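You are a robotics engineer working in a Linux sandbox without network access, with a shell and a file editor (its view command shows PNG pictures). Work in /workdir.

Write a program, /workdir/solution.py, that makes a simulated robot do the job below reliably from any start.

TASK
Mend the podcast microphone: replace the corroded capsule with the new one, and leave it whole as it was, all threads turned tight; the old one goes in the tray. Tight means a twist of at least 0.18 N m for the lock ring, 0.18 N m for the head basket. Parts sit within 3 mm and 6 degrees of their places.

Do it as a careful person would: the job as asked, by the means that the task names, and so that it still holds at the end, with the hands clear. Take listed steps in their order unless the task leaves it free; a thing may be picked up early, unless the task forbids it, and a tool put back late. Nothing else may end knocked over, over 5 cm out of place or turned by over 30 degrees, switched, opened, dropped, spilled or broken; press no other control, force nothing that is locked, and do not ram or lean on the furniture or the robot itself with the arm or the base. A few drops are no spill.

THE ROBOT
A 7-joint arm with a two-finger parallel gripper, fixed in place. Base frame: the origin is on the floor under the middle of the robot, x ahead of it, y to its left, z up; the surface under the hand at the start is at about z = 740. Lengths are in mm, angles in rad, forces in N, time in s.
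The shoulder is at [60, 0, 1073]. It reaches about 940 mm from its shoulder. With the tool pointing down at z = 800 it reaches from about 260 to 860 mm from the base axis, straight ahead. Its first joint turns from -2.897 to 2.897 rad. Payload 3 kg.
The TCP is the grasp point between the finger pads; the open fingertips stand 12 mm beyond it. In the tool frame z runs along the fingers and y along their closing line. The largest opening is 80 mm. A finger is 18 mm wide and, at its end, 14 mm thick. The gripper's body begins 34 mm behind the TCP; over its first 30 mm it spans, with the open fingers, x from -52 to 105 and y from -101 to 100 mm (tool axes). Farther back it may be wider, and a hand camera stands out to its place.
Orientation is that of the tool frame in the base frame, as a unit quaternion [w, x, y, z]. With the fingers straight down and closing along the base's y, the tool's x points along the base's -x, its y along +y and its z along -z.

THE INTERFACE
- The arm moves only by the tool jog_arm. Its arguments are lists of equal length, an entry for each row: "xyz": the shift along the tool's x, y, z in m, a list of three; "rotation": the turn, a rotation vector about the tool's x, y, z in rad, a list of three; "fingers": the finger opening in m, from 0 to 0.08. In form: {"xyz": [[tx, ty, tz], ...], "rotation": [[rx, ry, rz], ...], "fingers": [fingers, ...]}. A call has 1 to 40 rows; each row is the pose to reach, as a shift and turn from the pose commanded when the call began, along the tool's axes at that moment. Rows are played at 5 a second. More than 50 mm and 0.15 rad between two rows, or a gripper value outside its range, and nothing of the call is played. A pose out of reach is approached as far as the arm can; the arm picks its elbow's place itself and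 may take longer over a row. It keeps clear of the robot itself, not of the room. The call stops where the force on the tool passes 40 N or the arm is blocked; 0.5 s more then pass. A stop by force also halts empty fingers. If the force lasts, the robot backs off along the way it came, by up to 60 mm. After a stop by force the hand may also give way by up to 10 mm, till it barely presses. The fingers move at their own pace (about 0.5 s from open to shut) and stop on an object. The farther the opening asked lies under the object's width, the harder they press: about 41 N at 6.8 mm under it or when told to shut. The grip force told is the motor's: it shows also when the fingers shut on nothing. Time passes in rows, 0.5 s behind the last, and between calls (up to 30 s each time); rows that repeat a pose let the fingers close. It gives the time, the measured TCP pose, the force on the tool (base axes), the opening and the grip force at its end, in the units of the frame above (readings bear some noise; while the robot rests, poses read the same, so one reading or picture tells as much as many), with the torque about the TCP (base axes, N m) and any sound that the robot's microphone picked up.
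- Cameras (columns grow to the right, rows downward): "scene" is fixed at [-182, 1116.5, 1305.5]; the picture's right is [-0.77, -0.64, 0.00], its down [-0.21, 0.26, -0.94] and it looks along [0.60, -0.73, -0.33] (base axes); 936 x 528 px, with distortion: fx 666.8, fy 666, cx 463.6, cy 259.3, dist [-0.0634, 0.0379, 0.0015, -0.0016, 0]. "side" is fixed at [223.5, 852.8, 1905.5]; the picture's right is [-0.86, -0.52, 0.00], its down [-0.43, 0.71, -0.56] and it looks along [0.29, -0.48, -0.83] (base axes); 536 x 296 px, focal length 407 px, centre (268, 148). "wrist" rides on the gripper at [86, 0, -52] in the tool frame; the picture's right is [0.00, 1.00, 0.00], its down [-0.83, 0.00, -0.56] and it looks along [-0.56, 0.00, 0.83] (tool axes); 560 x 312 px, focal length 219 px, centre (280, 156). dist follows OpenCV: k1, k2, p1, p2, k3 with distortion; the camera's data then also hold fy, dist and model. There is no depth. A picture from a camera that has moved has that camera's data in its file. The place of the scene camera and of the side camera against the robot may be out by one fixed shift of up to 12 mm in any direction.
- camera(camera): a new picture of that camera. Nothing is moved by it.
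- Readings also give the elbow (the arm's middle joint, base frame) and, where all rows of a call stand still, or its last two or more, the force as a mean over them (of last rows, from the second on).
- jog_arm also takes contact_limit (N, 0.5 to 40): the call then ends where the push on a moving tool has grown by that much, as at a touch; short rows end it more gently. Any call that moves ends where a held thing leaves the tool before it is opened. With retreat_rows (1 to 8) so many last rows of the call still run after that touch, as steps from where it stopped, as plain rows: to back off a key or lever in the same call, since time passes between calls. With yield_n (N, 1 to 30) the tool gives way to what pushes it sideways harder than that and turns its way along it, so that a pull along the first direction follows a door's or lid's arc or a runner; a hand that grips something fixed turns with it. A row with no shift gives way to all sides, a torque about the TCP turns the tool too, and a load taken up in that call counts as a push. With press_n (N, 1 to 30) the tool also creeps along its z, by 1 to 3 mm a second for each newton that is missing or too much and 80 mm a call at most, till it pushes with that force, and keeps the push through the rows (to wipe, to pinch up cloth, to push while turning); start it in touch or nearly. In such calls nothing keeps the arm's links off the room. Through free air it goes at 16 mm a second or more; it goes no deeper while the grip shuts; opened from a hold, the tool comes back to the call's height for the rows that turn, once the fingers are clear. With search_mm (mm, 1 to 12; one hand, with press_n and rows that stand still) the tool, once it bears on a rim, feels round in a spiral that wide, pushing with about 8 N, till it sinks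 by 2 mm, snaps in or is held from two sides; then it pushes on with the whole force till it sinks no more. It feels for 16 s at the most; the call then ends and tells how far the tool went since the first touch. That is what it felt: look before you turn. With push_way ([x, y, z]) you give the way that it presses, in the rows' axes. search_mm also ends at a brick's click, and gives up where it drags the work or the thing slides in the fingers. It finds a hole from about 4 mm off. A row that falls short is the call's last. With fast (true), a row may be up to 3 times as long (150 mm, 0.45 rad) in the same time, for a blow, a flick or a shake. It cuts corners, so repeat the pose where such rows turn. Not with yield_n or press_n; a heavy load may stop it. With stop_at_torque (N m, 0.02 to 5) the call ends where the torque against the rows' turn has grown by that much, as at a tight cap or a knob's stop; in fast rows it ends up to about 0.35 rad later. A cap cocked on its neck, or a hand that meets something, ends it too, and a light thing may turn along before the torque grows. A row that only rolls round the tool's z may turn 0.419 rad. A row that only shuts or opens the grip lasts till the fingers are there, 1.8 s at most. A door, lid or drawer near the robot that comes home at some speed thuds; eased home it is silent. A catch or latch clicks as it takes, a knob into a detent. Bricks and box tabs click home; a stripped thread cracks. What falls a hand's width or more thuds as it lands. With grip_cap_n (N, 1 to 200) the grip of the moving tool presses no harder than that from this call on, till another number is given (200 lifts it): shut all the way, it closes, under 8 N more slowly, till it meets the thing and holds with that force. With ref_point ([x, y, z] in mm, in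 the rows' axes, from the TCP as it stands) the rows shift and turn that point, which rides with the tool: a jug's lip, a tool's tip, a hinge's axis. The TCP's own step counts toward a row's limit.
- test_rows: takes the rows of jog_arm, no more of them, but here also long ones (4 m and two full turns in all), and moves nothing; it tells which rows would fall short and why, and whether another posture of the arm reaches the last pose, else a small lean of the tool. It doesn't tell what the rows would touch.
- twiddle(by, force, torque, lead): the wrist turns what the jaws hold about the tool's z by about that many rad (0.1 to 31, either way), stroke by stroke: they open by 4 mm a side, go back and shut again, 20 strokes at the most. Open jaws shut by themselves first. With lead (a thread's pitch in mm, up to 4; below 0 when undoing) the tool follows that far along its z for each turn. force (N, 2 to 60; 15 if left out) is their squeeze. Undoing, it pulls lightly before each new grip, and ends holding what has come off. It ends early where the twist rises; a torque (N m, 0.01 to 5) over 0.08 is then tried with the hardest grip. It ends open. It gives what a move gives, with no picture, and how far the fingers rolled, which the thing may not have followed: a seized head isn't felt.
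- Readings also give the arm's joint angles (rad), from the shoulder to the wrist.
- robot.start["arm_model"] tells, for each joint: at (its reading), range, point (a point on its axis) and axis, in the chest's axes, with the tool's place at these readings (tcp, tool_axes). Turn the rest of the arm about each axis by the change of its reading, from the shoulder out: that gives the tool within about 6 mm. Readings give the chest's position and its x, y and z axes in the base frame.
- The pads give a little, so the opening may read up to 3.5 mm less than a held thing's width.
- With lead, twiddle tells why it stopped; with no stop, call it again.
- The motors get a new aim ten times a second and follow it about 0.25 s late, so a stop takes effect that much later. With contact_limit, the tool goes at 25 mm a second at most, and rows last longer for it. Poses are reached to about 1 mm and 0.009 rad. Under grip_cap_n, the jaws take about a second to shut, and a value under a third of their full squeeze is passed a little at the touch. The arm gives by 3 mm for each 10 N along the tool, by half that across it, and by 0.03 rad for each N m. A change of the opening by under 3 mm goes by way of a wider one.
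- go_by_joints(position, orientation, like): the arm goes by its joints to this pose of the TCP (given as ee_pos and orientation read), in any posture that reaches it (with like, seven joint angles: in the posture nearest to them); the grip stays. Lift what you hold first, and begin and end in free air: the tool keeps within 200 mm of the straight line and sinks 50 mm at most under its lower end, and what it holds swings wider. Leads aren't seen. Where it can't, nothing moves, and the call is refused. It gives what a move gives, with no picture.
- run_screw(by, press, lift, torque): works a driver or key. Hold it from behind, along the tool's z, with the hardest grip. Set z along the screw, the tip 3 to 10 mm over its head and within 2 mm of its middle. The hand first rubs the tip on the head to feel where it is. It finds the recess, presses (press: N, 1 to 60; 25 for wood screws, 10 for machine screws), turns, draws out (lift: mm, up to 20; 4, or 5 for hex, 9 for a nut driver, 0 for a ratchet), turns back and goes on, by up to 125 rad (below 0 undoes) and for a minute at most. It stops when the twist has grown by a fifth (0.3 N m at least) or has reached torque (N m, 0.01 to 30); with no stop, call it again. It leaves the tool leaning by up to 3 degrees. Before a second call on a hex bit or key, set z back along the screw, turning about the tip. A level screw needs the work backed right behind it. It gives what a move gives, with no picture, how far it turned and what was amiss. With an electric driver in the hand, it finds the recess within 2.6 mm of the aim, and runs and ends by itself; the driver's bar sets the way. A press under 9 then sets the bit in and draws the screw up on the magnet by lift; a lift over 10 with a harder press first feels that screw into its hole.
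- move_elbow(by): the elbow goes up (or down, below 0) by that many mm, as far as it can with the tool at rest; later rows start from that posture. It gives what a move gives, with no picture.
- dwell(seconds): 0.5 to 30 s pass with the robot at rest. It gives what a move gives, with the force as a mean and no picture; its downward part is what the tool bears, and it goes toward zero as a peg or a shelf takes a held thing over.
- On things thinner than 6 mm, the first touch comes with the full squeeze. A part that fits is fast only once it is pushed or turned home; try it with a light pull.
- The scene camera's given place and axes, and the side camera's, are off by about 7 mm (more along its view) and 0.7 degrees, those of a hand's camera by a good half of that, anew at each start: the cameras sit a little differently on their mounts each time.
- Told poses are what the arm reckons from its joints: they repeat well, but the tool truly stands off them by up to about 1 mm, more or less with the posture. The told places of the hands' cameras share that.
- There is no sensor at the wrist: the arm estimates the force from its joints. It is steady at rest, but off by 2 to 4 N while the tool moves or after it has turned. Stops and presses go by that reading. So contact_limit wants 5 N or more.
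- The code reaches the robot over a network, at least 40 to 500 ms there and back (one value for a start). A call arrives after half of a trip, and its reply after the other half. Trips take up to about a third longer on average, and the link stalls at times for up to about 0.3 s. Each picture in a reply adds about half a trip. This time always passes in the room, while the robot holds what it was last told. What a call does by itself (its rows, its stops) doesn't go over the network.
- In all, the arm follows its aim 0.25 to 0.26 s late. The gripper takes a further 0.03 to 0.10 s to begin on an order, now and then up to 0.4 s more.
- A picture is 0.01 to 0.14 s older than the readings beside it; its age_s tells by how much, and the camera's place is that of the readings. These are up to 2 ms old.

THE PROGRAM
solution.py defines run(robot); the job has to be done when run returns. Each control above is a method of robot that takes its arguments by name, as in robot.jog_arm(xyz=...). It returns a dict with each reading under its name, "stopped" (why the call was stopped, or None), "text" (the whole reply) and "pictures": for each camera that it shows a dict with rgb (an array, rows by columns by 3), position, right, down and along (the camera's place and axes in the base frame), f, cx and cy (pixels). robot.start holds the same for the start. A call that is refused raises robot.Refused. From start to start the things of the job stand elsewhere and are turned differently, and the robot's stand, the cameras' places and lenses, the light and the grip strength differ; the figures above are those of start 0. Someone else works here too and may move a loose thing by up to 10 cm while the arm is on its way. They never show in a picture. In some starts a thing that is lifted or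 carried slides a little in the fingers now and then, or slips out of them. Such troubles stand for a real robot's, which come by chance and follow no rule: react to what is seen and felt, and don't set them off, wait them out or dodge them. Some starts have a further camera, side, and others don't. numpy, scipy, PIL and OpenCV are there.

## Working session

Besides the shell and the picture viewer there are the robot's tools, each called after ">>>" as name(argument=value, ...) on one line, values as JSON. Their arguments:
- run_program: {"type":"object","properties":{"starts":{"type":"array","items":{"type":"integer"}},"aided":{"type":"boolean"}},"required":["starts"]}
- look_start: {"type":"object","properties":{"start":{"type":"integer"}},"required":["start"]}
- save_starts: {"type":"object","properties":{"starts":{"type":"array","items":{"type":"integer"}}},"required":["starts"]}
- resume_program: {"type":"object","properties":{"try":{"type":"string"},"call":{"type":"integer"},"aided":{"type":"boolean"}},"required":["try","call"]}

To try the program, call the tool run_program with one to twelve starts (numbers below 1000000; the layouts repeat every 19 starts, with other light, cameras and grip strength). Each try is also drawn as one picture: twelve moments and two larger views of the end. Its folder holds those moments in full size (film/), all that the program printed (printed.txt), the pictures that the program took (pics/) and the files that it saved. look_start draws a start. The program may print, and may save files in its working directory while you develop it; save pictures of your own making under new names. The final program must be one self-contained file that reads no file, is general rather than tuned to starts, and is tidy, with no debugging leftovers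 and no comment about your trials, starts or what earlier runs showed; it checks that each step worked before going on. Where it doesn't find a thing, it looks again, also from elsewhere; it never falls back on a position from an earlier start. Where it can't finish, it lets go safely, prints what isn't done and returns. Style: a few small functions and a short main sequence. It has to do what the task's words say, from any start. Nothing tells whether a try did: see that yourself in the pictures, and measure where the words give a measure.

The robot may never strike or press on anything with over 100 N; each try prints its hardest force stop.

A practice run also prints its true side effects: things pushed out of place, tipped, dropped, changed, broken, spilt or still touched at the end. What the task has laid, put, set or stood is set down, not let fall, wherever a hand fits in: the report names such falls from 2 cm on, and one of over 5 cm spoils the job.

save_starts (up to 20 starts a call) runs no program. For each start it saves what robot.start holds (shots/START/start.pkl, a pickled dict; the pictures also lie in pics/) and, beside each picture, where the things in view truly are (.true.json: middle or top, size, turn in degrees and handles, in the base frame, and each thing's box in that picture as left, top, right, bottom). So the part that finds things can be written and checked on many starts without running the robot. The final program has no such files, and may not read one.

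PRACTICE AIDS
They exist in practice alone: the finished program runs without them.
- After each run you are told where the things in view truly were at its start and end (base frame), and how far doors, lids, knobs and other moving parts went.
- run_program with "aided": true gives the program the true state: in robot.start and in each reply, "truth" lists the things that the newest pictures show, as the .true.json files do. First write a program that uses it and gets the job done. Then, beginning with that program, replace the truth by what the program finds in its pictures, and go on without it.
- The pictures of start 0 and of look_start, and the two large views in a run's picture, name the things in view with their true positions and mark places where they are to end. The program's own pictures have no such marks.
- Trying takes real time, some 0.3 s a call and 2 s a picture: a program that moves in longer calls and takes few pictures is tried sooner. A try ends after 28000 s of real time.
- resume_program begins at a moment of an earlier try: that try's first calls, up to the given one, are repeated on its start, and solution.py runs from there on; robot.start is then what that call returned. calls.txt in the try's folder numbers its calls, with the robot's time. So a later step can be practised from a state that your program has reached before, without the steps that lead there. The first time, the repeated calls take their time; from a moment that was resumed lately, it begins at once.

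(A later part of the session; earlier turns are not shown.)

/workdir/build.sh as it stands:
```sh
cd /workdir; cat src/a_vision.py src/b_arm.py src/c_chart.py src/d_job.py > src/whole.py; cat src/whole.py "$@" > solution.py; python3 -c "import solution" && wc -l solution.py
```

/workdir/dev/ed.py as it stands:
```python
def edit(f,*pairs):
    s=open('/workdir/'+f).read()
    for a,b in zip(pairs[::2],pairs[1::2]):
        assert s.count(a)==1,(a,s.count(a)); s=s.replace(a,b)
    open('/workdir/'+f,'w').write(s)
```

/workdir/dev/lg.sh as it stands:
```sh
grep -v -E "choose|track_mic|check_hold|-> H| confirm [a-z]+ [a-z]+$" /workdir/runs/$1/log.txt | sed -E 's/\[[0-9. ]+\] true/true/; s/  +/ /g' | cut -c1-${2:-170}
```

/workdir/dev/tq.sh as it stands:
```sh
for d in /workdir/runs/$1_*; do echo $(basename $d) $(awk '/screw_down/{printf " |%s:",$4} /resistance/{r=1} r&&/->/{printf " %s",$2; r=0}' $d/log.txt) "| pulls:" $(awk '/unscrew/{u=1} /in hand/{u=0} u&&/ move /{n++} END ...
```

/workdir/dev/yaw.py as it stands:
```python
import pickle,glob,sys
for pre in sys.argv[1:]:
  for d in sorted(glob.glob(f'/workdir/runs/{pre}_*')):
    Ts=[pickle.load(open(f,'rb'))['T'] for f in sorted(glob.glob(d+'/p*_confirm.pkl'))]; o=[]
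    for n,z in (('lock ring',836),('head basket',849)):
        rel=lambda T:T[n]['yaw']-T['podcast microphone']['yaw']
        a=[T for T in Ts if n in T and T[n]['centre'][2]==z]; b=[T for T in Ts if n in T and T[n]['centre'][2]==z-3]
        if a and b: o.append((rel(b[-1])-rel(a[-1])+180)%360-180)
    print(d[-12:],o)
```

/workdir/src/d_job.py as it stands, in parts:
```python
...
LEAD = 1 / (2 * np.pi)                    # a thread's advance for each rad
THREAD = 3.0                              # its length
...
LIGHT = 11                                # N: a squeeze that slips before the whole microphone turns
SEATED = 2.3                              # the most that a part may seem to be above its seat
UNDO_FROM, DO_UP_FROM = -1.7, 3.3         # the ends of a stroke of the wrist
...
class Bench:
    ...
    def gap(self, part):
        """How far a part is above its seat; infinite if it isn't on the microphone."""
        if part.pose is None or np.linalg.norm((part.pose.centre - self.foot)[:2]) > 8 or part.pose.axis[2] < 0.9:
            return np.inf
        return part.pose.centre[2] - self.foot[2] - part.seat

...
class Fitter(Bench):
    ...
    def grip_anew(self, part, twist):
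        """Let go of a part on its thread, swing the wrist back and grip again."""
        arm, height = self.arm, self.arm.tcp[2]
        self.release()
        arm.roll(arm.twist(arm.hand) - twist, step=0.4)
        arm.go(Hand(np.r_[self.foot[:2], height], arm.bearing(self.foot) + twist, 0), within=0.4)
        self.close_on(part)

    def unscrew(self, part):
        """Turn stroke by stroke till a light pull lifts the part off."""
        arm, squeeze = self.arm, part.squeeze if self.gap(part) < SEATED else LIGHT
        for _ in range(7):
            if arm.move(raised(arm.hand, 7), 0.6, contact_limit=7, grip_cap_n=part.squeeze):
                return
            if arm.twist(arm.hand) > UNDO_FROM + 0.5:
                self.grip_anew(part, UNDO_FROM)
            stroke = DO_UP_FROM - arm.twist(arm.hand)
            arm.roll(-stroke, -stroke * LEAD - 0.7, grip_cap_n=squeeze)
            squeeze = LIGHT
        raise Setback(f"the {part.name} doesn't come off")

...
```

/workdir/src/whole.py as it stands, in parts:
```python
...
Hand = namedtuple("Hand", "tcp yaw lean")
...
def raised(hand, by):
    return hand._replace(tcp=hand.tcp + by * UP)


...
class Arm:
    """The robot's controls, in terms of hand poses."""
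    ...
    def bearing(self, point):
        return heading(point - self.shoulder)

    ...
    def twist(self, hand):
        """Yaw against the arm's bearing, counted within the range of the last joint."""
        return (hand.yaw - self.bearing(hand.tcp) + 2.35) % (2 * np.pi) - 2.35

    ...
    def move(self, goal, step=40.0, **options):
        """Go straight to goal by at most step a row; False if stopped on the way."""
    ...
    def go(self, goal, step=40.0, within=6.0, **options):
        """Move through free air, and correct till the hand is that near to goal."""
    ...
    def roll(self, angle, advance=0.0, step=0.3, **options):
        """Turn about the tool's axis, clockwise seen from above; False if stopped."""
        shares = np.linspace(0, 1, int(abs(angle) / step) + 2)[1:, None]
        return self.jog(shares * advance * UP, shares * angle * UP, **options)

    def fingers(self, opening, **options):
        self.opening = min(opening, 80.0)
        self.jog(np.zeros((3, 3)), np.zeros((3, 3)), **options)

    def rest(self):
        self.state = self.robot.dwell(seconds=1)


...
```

```bash
cd /workdir; grep -E " 23[0-9]\.[0-9]| 24[0-2]\.[0-9]" runs/041_start1104/calls.txt; cat > dev/x1.py <<'E'

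def run(robot):
    arm=Arm(robot); arm.opening=0
    def show(tag):
        t=arm.state.get('truth',[]); t=t.get('things',t) if isinstance(t,dict) else t
        print(tag,arm.tcp,'%.2f'%arm.twist(arm.hand),arm.width,arm.state['contact_force'],arm.state['ft_torque'][2],[(x['centre'],x.get('tilt'),x.get('yaw')) for x in t if x['name'] in('head basket','podcast microphone')],(arm.state['stopped'] or '')[:30])
    show('start')
    arm.move(raised(arm.hand, 7), 0.6, contact_limit=7, grip_cap_n=21); show('pull')
    for i in range(16):
        arm.roll(-0.3,-0.3*LEAD-0.7/16,grip_cap_n=LIGHT); show('r')
    arm.move(raised(arm.hand, 7), 0.6, contact_limit=7, grip_cap_n=21); show('pull')
E
sh build.sh dev/x1.py
```

```text
109 232.2 s jog_arm
110 234.4 s jog_arm
111 236.7 s jog_arm
112 240.8 s jog_arm
113 242.5 s jog_arm
1096 solution.py
```

>>> resume_program(try="041_start1104", call=110, aided=true)

```text
start 1104: the program ran to its end; ended at 263 s after 18 calls; force stops 0; side effects: dm basket is still touched; picture: runs/042_start1104/film.png
truly, at the start (base frame, mm): new capsule middle [736.0, 451.0, 772.0], turned 52.0 degrees; head basket middle [680.0, 310.0, 846.0], turned -90.0 degrees; tray top [680.0, 20.0, 758.0], turned -90.0 degrees; podcast microphone middle [680.0, 310.0, 793.0], turned -90.0 degrees; beige kit board middle [730.0, 310.0, 753.0], turned -90.0 degrees
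truly, at the end (base frame, mm): new capsule middle [736.0, 451.0, 772.0], turned 52.0 degrees; head basket middle [680.0, 310.0, 856.0], turned -16.0 degrees; tray top [680.0, 20.0, 758.0], turned -90.0 degrees; podcast microphone middle [681.0, 309.0, 793.0], turned -86.0 degrees; beige kit board middle [730.0, 310.0, 753.0], turned -90.0 degrees; red scrap tray middle [680.0, 20.0, 765.0], turned -90.0 degrees; microphone leaflet middle [1001.0, 314.0, 873.0], turned -89.0 degrees
start [680.7 308.7 862.4] -1.70 48.1 [-3.1, 0.9, 0.5] 0.15 [([680.0, 310.0, 849.0], 0, -26.0), ([680.0, 310.0, 793.0], 0, -90.0)] 
pull [680.7 308.7 862.4] -1.70 48.1 [-1.9, -1.1, 1.1] -0.01 [([680.0, 310.0, 849.0], 0, -26.0), ([680.0, 310.0, 793.0], 0, -90.0)] stopped in row 8: the force on
r [680.5 309.4 862.6] -1.41 49.7 [-4.5, -1.4, 2.6] -0.32 [([680.0, 310.0, 849.0], 0, -20.0), ([680.0, 310.0, 793.0], 0, -90.0)] 
r [681.3 308.6 862.6] -1.10 48.6 [-2.1, -0.2, 1.9] -0.2 [([681.0, 310.0, 849.0], 0, -19.0), ([681.0, 310.0, 793.0], 0, -89.0)] 
r [681.  308.7 862.8] -0.81 49.9 [-0.2, -0.2, 2.9] -0.28 [([680.0, 310.0, 849.0], 0, -19.0), ([680.0, 310.0, 793.0], 0, -89.0)] 
r [681.3 308.8 863. ] -0.50 48.4 [0.9, 1.6, 3.8] -0.17 [([680.0, 310.0, 849.0], 0, -19.0), ([680.0, 310.0, 793.0], 0, -89.0)] 
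r [681.9 308.9 863.2] -0.21 49.7 [3.6, -0.6, 4.2] -0.16 [([680.0, 310.0, 849.0], 0, -18.0), ([680.0, 310.0, 793.0], 0, -88.0)] 
r [681.1 309.  863.2] 0.09 49.1 [1.0, -0.1, 5.3] -0.19 [([680.0, 310.0, 849.0], 0, -18.0), ([680.0, 310.0, 793.0], 0, -88.0)] 
r [681.2 309.5 863.2] 0.40 49.4 [5.6, 0.4, 3.3] 0.18 [([680.0, 310.0, 849.0], 0, -18.0), ([680.0, 310.0, 793.0], 0, -88.0)] 
r [680.9 309.3 863.1] 0.70 49.7 [6.1, 2.4, 4.7] 0.01 [([680.0, 310.0, 849.0], 0, -18.0), ([680.0, 310.0, 793.0], 0, -88.0)] 
r [680.7 310.3 863.7] 1.00 48.9 [6.4, 1.1, 4.1] 0.15 [([680.0, 310.0, 849.0], 0, -18.0), ([680.0, 310.0, 793.0], 0, -88.0)] 
r [680.5 309.7 863.1] 1.30 49.9 [2.8, 0.0, 8.0] -0.01 [([680.0, 309.0, 849.0], 0, -18.0), ([680.0, 309.0, 793.0], 0, -88.0)] 
r [680.9 308.5 863.1] 1.60 48.1 [4.2, 0.4, 6.2] 0.18 [([681.0, 309.0, 849.0], 0, -17.0), ([681.0, 309.0, 793.0], 0, -87.0)] 
r [680.9 308.4 863.2] 1.89 49.9 [5.4, -1.7, 6.2] 0.11 [([681.0, 309.0, 849.0], 0, -17.0), ([681.0, 309.0, 793.0], 0, -87.0)] 
r [681. 308. 864.] 2.20 48.9 [5.5, -1.3, 6.3] 0.17 [([681.0, 309.0, 849.0], 0, -17.0), ([681.0, 309.0, 793.0], 0, -87.0)] 
r [681.  308.  864.1] 2.50 49.4 [6.3, -4.0, 7.0] 0.19 [([681.0, 309.0, 849.0], 0, -17.0), ([681.0, 309.0, 793.0], 0, -86.0)] 
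r [681.  308.1 864. ] 2.80 49.4 [10.1, -3.1, 7.6] -0.17 [([681.0, 309.0, 849.0], 0, -16.0), ([681.0, 309.0, 793.0], 0, -86.0)] 
r [681.4 308.4 864.3] 3.10 49.1 [9.2, -5.8, 7.6] 0.01 [([681.0, 309.0, 849.0], 0, -16.0), ([681.0, 309.0, 793.0], 0, -86.0)] 
pull [681.  309.2 870.6] 3.10 48.9 [0.4, 2.6, -2.8] 0.05 [([680.0, 310.0, 856.0], 0, -16.0), ([681.0, 309.0, 793.0], 0, -86.0)]
```

```bash
cd /workdir/dev; python3 - <<'E'
from ed import edit
edit('src/d_job.py','''        """Turn stroke by stroke till a light pull lifts the part off."""
        arm, squeeze = self.arm, part.squeeze if self.gap(part) < SEATED else LIGHT
        for _ in range(7):
''','''        """Turn till a light pull lifts the part off: in long strokes, and in short ones at the thread's end."""
        arm = self.arm
        squeeze, to_spin = (part.squeeze, THREAD / LEAD) if self.gap(part) < SEATED else (LIGHT, 0)
        for _ in range(12):
''','''            if arm.twist(arm.hand) > UNDO_FROM + 0.5:
                self.grip_anew(part, UNDO_FROM)
            stroke = DO_UP_FROM - arm.twist(arm.hand)
            arm.roll(-stroke, -stroke * LEAD - 0.7, grip_cap_n=squeeze)
            squeeze = LIGHT
''','''            if arm.twist(arm.hand) > DO_UP_FROM - 0.5:
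                self.grip_anew(part, UNDO_FROM)
            stroke = min(DO_UP_FROM - arm.twist(arm.hand), max(to_spin, 0) + 0.7)
            arm.roll(-stroke, -stroke * (LEAD + 0.14), grip_cap_n=squeeze)
            squeeze, to_spin = LIGHT, to_spin - stroke
''')
E
cd ..; sh build.sh dev/hooks.py; sh dev/tq.sh 041 | grep -E "1103|1107"; grep MOVED -A1 runs/041_start1103/log.txt | cut -c1-150
```

```text
1171 solution.py
041_start1103 |ring: 0.00 0.57 0.46 0.23 0.21 0.29 |basket: 0.23 0.05 0.58 0.49 0.29 | pulls: 8 w 36.3 36.2 searches 1 inspects 1 lowers 8 picks 8
041_start1107 |ring: 0.28 0.14 0.26 0.32 |basket: 0.60 0.37 0.13 0.25 0.58 | pulls: 8 w 37.2 33.0 searches 1 inspects 1 lowers 8 picks 8
```

>>> run_program(starts=[1104,1109,1110,1111,1112,1113,1114,1115,1116,1117,1119,1120], aided=true)

```text
start 1104: the program ran to its end; ended at 763 s after 409 calls; force stops 0; side effects: none; picture: runs/043_start1104/film.png
truly, at the start (base frame, mm): new capsule middle [736.0, 451.0, 772.0], turned 52.0 degrees; head basket middle [680.0, 310.0, 846.0], turned -90.0 degrees; tray top [680.0, 20.0, 758.0], turned -90.0 degrees; podcast microphone middle [680.0, 310.0, 793.0], turned -90.0 degrees; beige kit board middle [730.0, 310.0, 753.0], turned -90.0 degrees
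truly, at the end (base frame, mm): new capsule middle [681.0, 310.0, 841.0], turned 56.0 degrees; head basket middle [680.0, 310.0, 846.0], turned 140.0 degrees; corroded capsule middle [681.0, 19.0, 776.0], turned -103.0 degrees; tray top [680.0, 20.0, 758.0], turned -90.0 degrees; podcast microphone middle [680.0, 310.0, 793.0], turned -90.0 degrees; beige kit board middle [730.0, 310.0, 753.0], turned -90.0 degrees; microphone leaflet middle [1001.0, 314.0, 873.0], turned -89.0 degrees; red scrap tray middle [680.0, 20.0, 765.0], turned -90.0 degrees
the microphone is mended

start 1109: the program ran to its end; ended at 817 s after 407 calls; force stops 0; side effects: none; picture: runs/043_start1109/film.png
truly, at the start (base frame, mm): new capsule middle [648.0, 495.0, 772.0], turned 94.0 degrees; head basket middle [580.0, 260.0, 846.0], turned -90.0 degrees; tray top [580.0, -30.0, 758.0], turned -90.0 degrees; podcast microphone middle [580.0, 260.0, 793.0], turned -90.0 degrees; red scrap tray middle [580.0, -30.0, 765.0], turned -90.0 degrees
truly, at the end (base frame, mm): new capsule middle [579.0, 260.0, 841.0], turned 92.0 degrees; head basket middle [579.0, 260.0, 846.0], turned 141.0 degrees; corroded capsule middle [580.0, -30.0, 776.0], turned -119.0 degrees; tray top [580.0, -30.0, 758.0], turned -90.0 degrees; podcast microphone middle [579.0, 260.0, 793.0], turned -90.0 degrees; beige kit board middle [630.0, 260.0, 753.0], turned -90.0 degrees; microphone leaflet middle [908.0, 289.0, 873.0], turned -90.0 degrees; red scrap tray middle [580.0, -30.0, 765.0], turned -90.0 degrees
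the microphone is mended

start 1110: the program ran to its end; ended at 824 s after 445 calls; force stops 0; side effects: none; picture: runs/043_start1110/film.png
truly, at the start (base frame, mm): new capsule middle [507.0, 718.0, 753.0], turned 5.0 degrees; head basket middle [530.0, 310.0, 846.0], turned -90.0 degrees; tray top [530.0, 20.0, 758.0], turned -90.0 degrees; podcast microphone middle [530.0, 310.0, 793.0], turned -90.0 degrees; beige kit board middle [580.0, 310.0, 753.0], turned -90.0 degrees
truly, at the end (base frame, mm): new capsule middle [530.0, 311.0, 841.0], turned 3.0 degrees; head basket middle [530.0, 311.0, 846.0], turned 137.0 degrees; corroded capsule middle [530.0, 20.0, 776.0], turned -110.0 degrees; tray top [530.0, 20.0, 758.0], turned -90.0 degrees; podcast microphone middle [530.0, 311.0, 793.0], turned -91.0 degrees; beige kit board middle [580.0, 310.0, 753.0], turned -90.0 degrees; microphone leaflet middle [856.0, 337.0, 873.0], turned -87.0 degrees; red scrap tray middle [530.0, 20.0, 765.0], turned -90.0 degrees
the microphone is mended

start 1111: the program ran to its end; ended at 684 s after 398 calls; force stops 0; side effects: none; picture: runs/043_start1111/film.png
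truly, at the start (base frame, mm): new capsule middle [516.0, 619.0, 772.0], turned 45.0 degrees; head basket middle [530.0, 410.0, 846.0], turned -90.0 degrees; tray top [530.0, 120.0, 758.0], turned -90.0 degrees
truly, at the end (base frame, mm): new capsule middle [530.0, 411.0, 841.0], turned 32.0 degrees; head basket middle [530.0, 410.0, 846.0], turned 139.0 degrees; corroded capsule middle [531.0, 120.0, 776.0], turned -105.0 degrees; tray top [530.0, 120.0, 758.0], turned -90.0 degrees; podcast microphone middle [530.0, 410.0, 793.0], turned -90.0 degrees; beige kit board middle [580.0, 410.0, 753.0], turned -90.0 degrees; microphone leaflet middle [854.0, 449.0, 873.0], turned -88.0 degrees; red scrap tray middle [530.0, 120.0, 765.0], turned -90.0 degrees
the microphone is mended

start 1112: the program ran to its end; ended at 760 s after 396 calls; force stops 0; side effects: none; picture: runs/043_start1112/film.png
truly, at the start (base frame, mm): new capsule middle [594.0, 565.0, 772.0], turned -117.0 degrees; head basket middle [530.0, 260.0, 846.0], turned -90.0 degrees; tray top [530.0, -30.0, 758.0], turned -90.0 degrees; podcast microphone middle [530.0, 260.0, 793.0], turned -90.0 degrees; beige kit board middle [580.0, 260.0, 753.0], turned -90.0 degrees; red scrap tray middle [530.0, -30.0, 765.0], turned -90.0 degrees
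truly, at the end (base frame, mm): new capsule middle [530.0, 260.0, 841.0], turned -134.0 degrees; head basket middle [530.0, 260.0, 846.0], turned 139.0 degrees; corroded capsule middle [530.0, -30.0, 776.0], turned -123.0 degrees; tray top [530.0, -30.0, 758.0], turned -90.0 degrees; podcast microphone middle [530.0, 260.0, 793.0], turned -90.0 degrees; beige kit board middle [580.0, 260.0, 753.0], turned -90.0 degrees; red scrap tray middle [530.0, -30.0, 765.0], turned -90.0 degrees; microphone leaflet middle [857.0, 368.0, 873.0], turned -88.0 degrees
the microphone is mended

start 1113: the program ran to its end; ended at 768 s after 421 calls; force stops 0; side effects: none; picture: runs/043_start1113/film.png
truly, at the start (base frame, mm): new capsule middle [506.0, 532.0, 772.0], turned 179.0 degrees; head basket middle [530.0, 360.0, 846.0], turned -90.0 degrees; tray top [530.0, 70.0, 758.0], turned -90.0 degrees
truly, at the end (base frame, mm): new capsule middle [530.0, 359.0, 841.0], turned 164.0 degrees; head basket middle [530.0, 360.0, 846.0], turned 136.0 degrees; corroded capsule middle [530.0, 69.0, 776.0], turned -109.0 degrees; tray top [530.0, 70.0, 758.0], turned -90.0 degrees; podcast microphone middle [530.0, 360.0, 793.0], turned -90.0 degrees; beige kit board middle [580.0, 360.0, 753.0], turned -90.0 degrees; microphone leaflet middle [851.0, 335.0, 873.0], turned -91.0 degrees; red scrap tray middle [530.0, 70.0, 765.0], turned -90.0 degrees
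it slipped out of the fingers; the microphone is mended

start 1114: the program ran to its end; ended at 768 s after 402 calls; force stops 0; side effects: none; picture: runs/043_start1114/film.png
truly, at the start (base frame, mm): new capsule middle [547.0, 549.0, 772.0], turned -19.0 degrees; head basket middle [580.0, 410.0, 846.0], turned -90.0 degrees; tray top [580.0, 120.0, 758.0], turned -90.0 degrees
truly, at the end (base frame, mm): new capsule middle [580.0, 410.0, 841.0], turned -30.0 degrees; head basket middle [580.0, 410.0, 846.0], turned 136.0 degrees; corroded capsule middle [581.0, 120.0, 776.0], turned -116.0 degrees; tray top [580.0, 120.0, 758.0], turned -90.0 degrees; podcast microphone middle [580.0, 410.0, 793.0], turned -90.0 degrees; beige kit board middle [630.0, 410.0, 753.0], turned -90.0 degrees; microphone leaflet middle [909.0, 453.0, 873.0], turned -90.0 degrees; red scrap tray middle [580.0, 120.0, 765.0], turned -90.0 degrees
the microphone is mended

start 1115: the program ran to its end; ended at 774 s after 419 calls; force stops 0; side effects: none; picture: runs/043_start1115/film.png
truly, at the start (base frame, mm): new capsule middle [252.0, 699.0, 772.0], turned -9.0 degrees; head basket middle [545.0, 488.0, 846.0], turned -45.0 degrees; tray top [750.0, 283.0, 758.0], turned -45.0 degrees
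truly, at the end (base frame, mm): new capsule middle [545.0, 488.0, 841.0], turned -27.0 degrees; head basket middle [545.0, 488.0, 846.0], turned -174.0 degrees; corroded capsule middle [752.0, 283.0, 776.0], turned -56.0 degrees; tray top [750.0, 283.0, 758.0], turned -45.0 degrees; podcast microphone middle [545.0, 488.0, 793.0], turned -45.0 degrees; beige kit board middle [580.0, 523.0, 753.0], turned -45.0 degrees; red scrap tray middle [750.0, 283.0, 765.0], turned -45.0 degrees; microphone leaflet middle [779.0, 734.0, 873.0], turned -42.0 degrees
the microphone is mended

start 1116: the program ran to its end; ended at 888 s after 395 calls; force stops 0; side effects: none; picture: runs/043_start1116/film.png
truly, at the start (base frame, mm): new capsule middle [541.0, 563.0, 772.0], turned 12.0 degrees; head basket middle [530.0, 210.0, 846.0], turned -90.0 degrees; tray top [530.0, -80.0, 758.0], turned -90.0 degrees; podcast microphone middle [530.0, 210.0, 793.0], turned -90.0 degrees; beige kit board middle [580.0, 210.0, 753.0], turned -90.0 degrees; red scrap tray middle [530.0, -80.0, 765.0], turned -90.0 degrees
truly, at the end (base frame, mm): new capsule middle [530.0, 210.0, 841.0], turned -15.0 degrees; head basket middle [530.0, 210.0, 846.0], turned 138.0 degrees; corroded capsule middle [532.0, -79.0, 776.0], turned -112.0 degrees; tray top [530.0, -80.0, 758.0], turned -90.0 degrees; podcast microphone middle [530.0, 210.0, 793.0], turned -90.0 degrees; beige kit board middle [580.0, 210.0, 753.0], turned -90.0 degrees; red scrap tray middle [530.0, -80.0, 765.0], turned -90.0 degrees; microphone leaflet middle [869.0, 148.0, 873.0], turned -93.0 degrees
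the microphone is mended

start 1117: the program ran to its end; ended at 841 s after 442 calls; force stops 0; side effects: none; picture: runs/043_start1117/film.png
truly, at the start (base frame, mm): new capsule middle [570.0, 553.0, 772.0], turned -97.0 degrees; head basket middle [530.0, 360.0, 846.0], turned -90.0 degrees; tray top [530.0, 70.0, 758.0], turned -90.0 degrees; red scrap tray middle [530.0, 70.0, 765.0], turned -90.0 degrees
truly, at the end (base frame, mm): new capsule middle [529.0, 361.0, 841.0], turned -110.0 degrees; head basket middle [529.0, 361.0, 846.0], turned 94.0 degrees; corroded capsule middle [529.0, 69.0, 776.0], turned -108.0 degrees; tray top [530.0, 70.0, 758.0], turned -90.0 degrees; podcast microphone middle [529.0, 361.0, 793.0], turned -93.0 degrees; beige kit board middle [580.0, 360.0, 753.0], turned -90.0 degrees; red scrap tray middle [530.0, 70.0, 765.0], turned -90.0 degrees; microphone leaflet middle [877.0, 401.0, 873.0], turned -89.0 degrees
the microphone is mended

start 1119: the program ran to its end; ended at 750 s after 423 calls; force stops 0; side effects: none; picture: runs/043_start1119/film.png
truly, at the start (base frame, mm): new capsule middle [735.0, 577.0, 772.0], turned 38.0 degrees; head basket middle [680.0, 210.0, 846.0], turned -90.0 degrees; tray top [680.0, -80.0, 758.0], turned -90.0 degrees; podcast microphone middle [680.0, 210.0, 793.0], turned -90.0 degrees; red scrap tray middle [680.0, -80.0, 765.0], turned -90.0 degrees; beige kit board middle [730.0, 210.0, 753.0], turned -90.0 degrees
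truly, at the end (base frame, mm): new capsule middle [680.0, 209.0, 841.0], turned -76.0 degrees; head basket middle [680.0, 210.0, 846.0], turned 133.0 degrees; corroded capsule middle [679.0, -81.0, 776.0], turned -107.0 degrees; tray top [680.0, -80.0, 758.0], turned -90.0 degrees; podcast microphone middle [680.0, 210.0, 793.0], turned -90.0 degrees; beige kit board middle [730.0, 210.0, 753.0], turned -90.0 degrees; microphone leaflet middle [1001.0, 267.0, 873.0], turned -88.0 degrees; red scrap tray middle [680.0, -80.0, 765.0], turned -90.0 degrees
the microphone is mended

start 1120: the program ran to its end; ended at 758 s after 438 calls; force stops 0; side effects: none; picture: runs/043_start1120/film.png
truly, at the start (base frame, mm): new capsule middle [569.0, 529.0, 772.0], turned -40.0 degrees; head basket middle [530.0, 310.0, 846.0], turned -90.0 degrees; tray top [530.0, 20.0, 758.0], turned -90.0 degrees; red scrap tray middle [530.0, 20.0, 765.0], turned -90.0 degrees; podcast microphone middle [530.0, 310.0, 793.0], turned -90.0 degrees; beige kit board middle [580.0, 310.0, 753.0], turned -90.0 degrees
truly, at the end (base frame, mm): new capsule middle [527.0, 311.0, 841.0], turned -54.0 degrees; head basket middle [528.0, 311.0, 846.0], turned 138.0 degrees; corroded capsule middle [530.0, 20.0, 776.0], turned -109.0 degrees; tray top [530.0, 20.0, 758.0], turned -90.0 degrees; podcast microphone middle [528.0, 311.0, 793.0], turned -90.0 degrees; beige kit board middle [580.0, 310.0, 753.0], turned -90.0 degrees; red scrap tray middle [530.0, 20.0, 765.0], turned -90.0 degrees; microphone leaflet middle [863.0, 245.0, 873.0], turned -93.0 degrees
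the microphone is mended
```

```bash
cd /workdir; python3 dev/yaw.py 043 | tr '\n' ' '; echo; sh dev/tq.sh 043; grep -c MOVED runs/043*/log.txt | tr '\n' ' '; echo; sh dev/lg.sh 043_start1117 150 | tail -52 | grep -E "roll|->|tight|REC"
```

```text
43_start1104 [0.0, -1.0] 43_start1109 [-2.0, -1.0] 43_start1110 [0.0, 0.0] 43_start1111 [-1.0, -1.0] 43_start1112 [-1.0, -2.0] 43_start1113 [-1.0, -2.0] 43_start1114 [-2.0, -2.0] 43_start1115 [-1.0, -1.0] 43_start1116 [-17.0, -1.0] 43_start1117 [3.0, -1.0] 43_start1119 [-1.0, -2.0] 43_start1120 [0.0, -1.0] 
043_start1104 |ring: 0.25 0.36 0.43 0.49 |basket: 0.46 0.26 0.28 | pulls: 8 w 36.7 38.7 searches 1 inspects 1 lowers 9 picks 8
043_start1109 |ring: 0.17 0.39 0.62 0.43 |basket: 0.29 0.21 0.60 0.79 | pulls: 8 w 36.5 35.7 searches 1 inspects 1 lowers 9 picks 8
043_start1110 |ring: 0.68 0.43 0.35 |basket: 0.63 0.59 0.19 0.05 0.67 | pulls: 8 w 37.1 39.0 searches 1 inspects 1 lowers 10 picks 9
043_start1111 |ring: 0.14 0.42 0.27 0.35 |basket: 0.37 0.69 0.49 | pulls: 8 w 37.1 35.8 searches 1 inspects 1 lowers 8 picks 8
043_start1112 |ring: 0.32 0.48 0.38 |basket: 0.50 0.38 0.02 0.71 | pulls: 8 w 36.9 35.9 searches 1 inspects 1 lowers 8 picks 8
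043_start1113 |ring: 0.21 0.18 0.28 0.22 0.72 0.49 |basket: 0.65 0.60 0.42 | pulls: 8 w 37.0 34.5 searches 2 inspects 2 lowers 7 picks 8
043_start1114 |ring: 0.24 0.87 0.40 0.15 0.07 0.65 |basket: 0.79 0.50 0.43 | pulls: 8 w 37.1 42.0 searches 1 inspects 1 lowers 8 picks 8
043_start1115 |ring: 0.20 0.18 0.22 0.81 0.40 0.44 |basket: 0.22 0.26 0.19 0.62 0.39 | pulls: 8 w 37.0 37.9 searches 1 inspects 1 lowers 10 picks 8
043_start1116 |ring: 0.12 0.26 0.08 0.26 0.36 |basket: 0.28 0.19 0.36 0.61 | pulls: 8 w 36.1 38.3 searches 1 inspects 1 lowers 8 picks 8
043_start1117 |ring: 0.24 0.50 0.32 0.12 0.08 0.70 |basket: 0.02 0.86 0.37 0.32 | pulls: 8 w 37.2 37.2 searches 2 inspects 3 lowers 8 picks 8
043_start1119 |ring: 0.16 0.29 0.36 0.46 |basket: 0.02 0.02 0.51 0.56 0.29 | pulls: 8 w 36.5 36.0 searches 1 inspects 1 lowers 8 picks 8
043_start1120 |ring: -0.09 0.21 0.85 0.65 0.46 |basket: 0.05 0.34 0.28 0.49 | pulls: 8 w 37.0 44.5 searches 2 inspects 3 lowers 8 picks 8
runs/043_start1104/log.txt:0 runs/043_start1109/log.txt:0 runs/043_start1110/log.txt:0 runs/043_start1111/log.txt:0 runs/043_start1112/log.txt:0 runs/043_start1113/log.txt:0 runs/043_start1114/log.txt:0 runs/043_start1115/log.txt:0 runs/043_start1116/log.txt:0 runs/043_start1117/log.txt:0 runs/043_start1119/log.txt:0 runs/043_start1120/log.txt:0 
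 REC clings p66 head basket P([529.9 361. 849.7] [ 0. -0. 1.]) sup 0.56 true ([529.0, 361.0, 849.0], 0)
 REC confirm p67 head basket P([529.7 361.3 849.7] [0. 0. 1.]) sup 0.52 true ([529.0, 361.0, 849.0], 0)
 745.3 roll 17 H([529.3 361.4 862.9] tw-1.70 l0.00) F [-0.7, 0.1, -1.5] Tz -0.03 w 49.2 11.4 
 750.2 roll 13 H([529.9 361.2 863.1] tw3.31 l0.00) F [-1.7, -1.7, -2.5] Tz -0.02 w 64.2 0.1 
 761.2 roll 17 H([529.7 360.7 862.9] tw-1.70 l0.00) F [-2.7, -3.4, 2.7] Tz -0.08 w 49.8 10.9 
 766.2 roll 13 H([529.9 361. 862.8] tw3.31 l-0.00) F [1.4, -2.5, 0.5] Tz 0.01 w 64.8 0.1 
 775.2 roll 17 H([529.4 361.1 862.3] tw-1.70 l0.01) F [-1.5, -1.7, 3.8] Tz 0.09 w 48.9 10.9 
 779.8 roll 13 H([529.2 362.1 862. ] tw3.31 l0.00) F [-0.2, -1.4, 0.8] Tz 0.02 w 63.9 0.0 
 790.2 roll 13 H([529.8 361.2 862.6] tw-0.55 l0.00) F [2.4, -3.9, 3.7] Tz -0.04 w 49.5 9.3 
 793.3 roll 5 H([530.4 361.1 862.6] tw-0.67 l0.00) F [2.7, -2.6, 3.0] Tz 0.02 w 48.6 19.8 
 -> 0.02 
 800.9 roll 4 H([529.3 360.2 862.8] tw-1.70 l0.00) F [-3.6, -5.3, 3.7] Tz 0.21 w 49.8 11.8 
 806.4 roll 13 H([529.2 361.2 862. ] tw3.30 l-0.01) F [1.6, 1.8, -0.4] Tz 0.08 w 64.8 0.0 
 815.1 roll 2 H([528.8 360.8 863.1] tw2.83 l0.00) F [0.0, -0.1, 0.8] Tz -0.17 w 48.3 9.1 
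 818.7 roll 5 H([529.1 361. 863.1] tw2.74 l0.00) F [2.0, -3.7, 4.0] Tz 0.86 w 48.9 22.5 
 -> 0.86 
 823.8 roll 5 H([528.9 360.9 862.8] tw2.61 l0.00) F [0.8, -1.7, -0.3] Tz 0.31 w 49.8 20.4 
 -> 0.37 
 828.9 roll 5 H([528.7 360.8 862.9] tw2.49 l0.00) F [0.1, -0.7, -0.3] Tz 0.29 w 49.8 18.2 
 -> 0.32 
the head basket is tight: 0.32 N m
 -> True 
 REC confirm p68 head basket P([528.9 361.1 846.6] [0. 0. 1.]) sup 0.53 true ([529.0, 361.0, 846.0], 0)
```

```bash
cd /workdir; sh dev/lg.sh 043_start1113 150 | grep -B6 -A10 "slipped"; sh dev/lg.sh 043_start1116 150 | grep -B52 "ring is tight" | grep -E "roll|->|tight|REC"; grep -E " (5[0-9][0-9]|6[0-4][0-9])\.[0-9] s camera" runs/043_start1116/calls.txt
```

```text
 279.5 fingers 3 H([529.8 359. 844.4] tw-1.70 l-0.00) F [-3.3, -0.4, -1.1] Tz 0.14 w 36.6 35.3 
 283.4 roll 16 H([529.4 359.8 845.9] tw2.85 l0.00) F [-1.9, -1.5, -0.2] Tz -0.14 w 36.6 10.7 
 in hand P([-0.4 -0. 7.5] [-0. 0. -1.])
 288.9 set_down
 288.9 offer [489.9 219.7 761. ] 25 -0.00
 297.1 move 13 H([497.8 249.4 905.2] tw0.50 l-0.01) F [0.1, -0.8, -1.4] Tz -0.02 w 0.0 26.7 row 9: the held thing left the tool; th 
setback: it slipped out of the fingers
 298.7 let_go
 REC clings p28 lock ring None sup None true ([499.0, 250.0, 760.0], 0)
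 302.0 approach lock ring -1.70
 302.0 search lock ring
 302.0 survey
 323.8 inspect lock ring [497.2 249.5 761. ]
 REC inspect p38 lock ring P([499.1 250. 761. ] [0. 0. 1.]) sup 0.75 true ([499.0, 250.0, 760.0], 0)
 REC confirm p39 lock ring P([499.5 250.4 761. ] [0. 0. 1.]) sup 0.59 true ([499.0, 250.0, 760.0], 0)
 353.9 approach corroded capsule
 mic [529.76 359.85 754.98] 0.59 ([530.0, 360.0, 793.0], 0) 
 -> 4.08 ([530.0, 210.0, 836.0], 0)
 REC clings p42 lock ring P([529.6 210.3 837.1] [-0. -0. 1.]) sup 0.59 true ([530.0, 211.0, 836.0], 0)
 REC confirm p43 lock ring P([529.7 210. 836.7] [0. 0. 1.]) sup 0.60 true ([530.0, 211.0, 836.0], 0)
 550.5 roll 17 H([530.1 209.8 844. ] tw-1.70 l-0.00) F [-3.7, 2.8, -3.4] Tz -0.11 w 36.5 12.8 
 555.9 roll 13 H([529.6 210. 844.5] tw3.30 l0.00) F [0.5, -0.8, 0.9] Tz -0.03 w 51.4 0.1 
 565.8 roll 17 H([529.8 209.6 842.2] tw-1.70 l0.00) F [-3.1, 4.4, -4.5] Tz 0.03 w 37.6 13.0 
 571.5 roll 13 H([529.7 210.3 842.6] tw3.31 l-0.00) F [-0.4, -0.5, -0.1] Tz -0.06 w 52.5 0.1 
 581.7 roll 17 H([530.2 209.5 840.7] tw-1.71 l0.00) F [-1.5, 3.2, -5.4] Tz 0.0 w 36.5 12.0 
 587.2 roll 13 H([530.2 209.4 841.2] tw3.31 l-0.00) F [-0.3, -0.6, -0.9] Tz 0.01 w 51.4 0.0 
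 599.1 roll 13 H([529.8 209.8 840.7] tw-0.56 l-0.00) F [-0.5, 3.2, -3.0] Tz 0.05 w 37.8 13.7 
 602.9 roll 5 H([529.8 209.8 840.7] tw-0.67 l-0.00) F [-1.1, 2.1, -2.8] Tz 0.15 w 37.2 36.7 
 -> 0.12 
 608.6 roll 5 H([529.8 209.9 840.6] tw-0.79 l-0.00) F [-1.9, 1.8, -2.8] Tz 0.28 w 37.2 38.1 
 -> 0.26 
 614.3 roll 5 H([529.6 210. 840.6] tw-0.92 l0.00) F [-1.9, 4.9, -3.8] Tz 0.08 w 36.8 36.1 
 -> 0.08 
 620.0 roll 5 H([529.7 210. 840.6] tw-1.03 l-0.00) F [-2.1, 2.0, -2.5] Tz 0.16 w 36.3 36.8 
 -> 0.26 
 625.8 roll 5 H([529.7 210. 840.6] tw-1.14 l0.00) F [-2.9, 1.8, -3.0] Tz 0.39 w 36.1 38.1 
 -> 0.36 
the lock ring is tight: 0.36 N m
225 507.3 s camera
230 520.5 s camera
236 534.4 s camera
285 645.1 s camera
288 649.7 s camera
```

```bash
cd /workdir; cat > dev/x1.py <<'E'

def run(robot):
    arm=Arm(robot); arm.rest()
    def show(tag):
        r=robot.camera(camera='wrist'); t=r.get('truth',[]); t=t.get('things',t) if isinstance(t,dict) else t
        print(tag,'%.3f'%arm.twist(arm.hand),arm.width,arm.state['ft_torque'][2],[x.get('yaw') for x in t if x['name'] in('lock ring','podcast microphone')])
    p=np.array([529.7,210,840.6]); h=Hand(p,arm.bearing(p)+0.8,0)
    arm.go(raised(h,45)); arm.fingers(54); arm.go(h,5,within=.4)
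    for k in range(4):
        show('open'); arm.fingers(0,grip_cap_n=200); show('shut')
        for i in range(5): arm.roll(0.025,step=.03); show(' r')
        arm.fingers(54)
    show('open'); arm.go(raised(h,45))
E
sh build.sh dev/x1.py
```

```text
1099 solution.py
```

>>> resume_program(try="043_start1116", call=285, aided=true)

```text
start 1116: the program ran to its end; ended at 725 s after 64 calls; force stops 0; side effects: none; picture: runs/044_start1116/film.png
truly, at the start (base frame, mm): new capsule middle [541.0, 563.0, 772.0], turned 12.0 degrees; head basket middle [530.0, 210.0, 846.0], turned -90.0 degrees; tray top [530.0, -80.0, 758.0], turned -90.0 degrees; podcast microphone middle [530.0, 210.0, 793.0], turned -90.0 degrees; beige kit board middle [580.0, 210.0, 753.0], turned -90.0 degrees; red scrap tray middle [530.0, -80.0, 765.0], turned -90.0 degrees
truly, at the end (base frame, mm): new capsule middle [530.0, 211.0, 841.0], turned -15.0 degrees; foam insert middle [490.0, 70.0, 768.0], turned -104.0 degrees; lock ring middle [530.0, 210.0, 833.0], turned 123.0 degrees; head basket middle [631.0, 30.0, 786.0], turned 118.0 degrees; corroded capsule middle [532.0, -79.0, 776.0], turned -112.0 degrees; tray top [530.0, -80.0, 758.0], turned -90.0 degrees; podcast microphone middle [530.0, 210.0, 793.0], turned -91.0 degrees; beige kit board middle [580.0, 210.0, 753.0], turned -90.0 degrees; red scrap tray middle [530.0, -80.0, 765.0], turned -90.0 degrees; microphone leaflet middle [869.0, 148.0, 873.0], turned -93.0 degrees
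open 0.795 54.0 -0.05 [123.0, -90.0]
shut 0.795 37.0 0.0 [123.0, -90.0]
 r 0.787 37.0 0.4 [123.0, -90.0]
 r 0.766 37.2 0.38 [123.0, -90.0]
 r 0.739 37.2 0.43 [123.0, -90.0]
 r 0.713 37.2 0.34 [123.0, -90.0]
 r 0.685 37.2 0.39 [123.0, -90.0]
open 0.673 54.2 0.12 [123.0, -90.0]
shut 0.673 37.2 0.12 [123.0, -90.0]
 r 0.657 37.2 0.42 [123.0, -90.0]
 r 0.634 37.2 0.24 [123.0, -90.0]
 r 0.606 37.2 0.22 [123.0, -90.0]
 r 0.578 37.0 0.11 [123.0, -90.0]
 r 0.556 37.0 0.08 [123.0, -90.0]
open 0.547 54.0 -0.01 [123.0, -90.0]
shut 0.547 37.0 -0.04 [123.0, -90.0]
 r 0.531 36.8 0.08 [123.0, -90.0]
 r 0.504 36.5 0.03 [123.0, -90.0]
 r 0.476 36.5 -0.04 [123.0, -90.0]
 r 0.451 36.3 -0.03 [123.0, -90.0]
 r 0.431 36.3 0.18 [123.0, -90.0]
open 0.420 54.4 -0.03 [123.0, -90.0]
shut 0.420 36.1 -0.03 [123.0, -90.0]
 r 0.416 36.1 0.47 [123.0, -90.0]
 r 0.391 36.3 0.67 [123.0, -90.0]
 r 0.374 36.3 0.73 [123.0, -91.0]
 r 0.348 36.5 0.68 [122.0, -91.0]
 r 0.316 36.5 0.5 [122.0, -91.0]
open 0.297 53.5 0.03 [123.0, -91.0]
```

```bash
cd /workdir; cat dev/drops.py; printf '\nDROPS=0.4\n' > dev/drops2.py; sh build.sh dev/hooks.py dev/drops2.py
```

```text
DROPS=0.6
1173 solution.py
```

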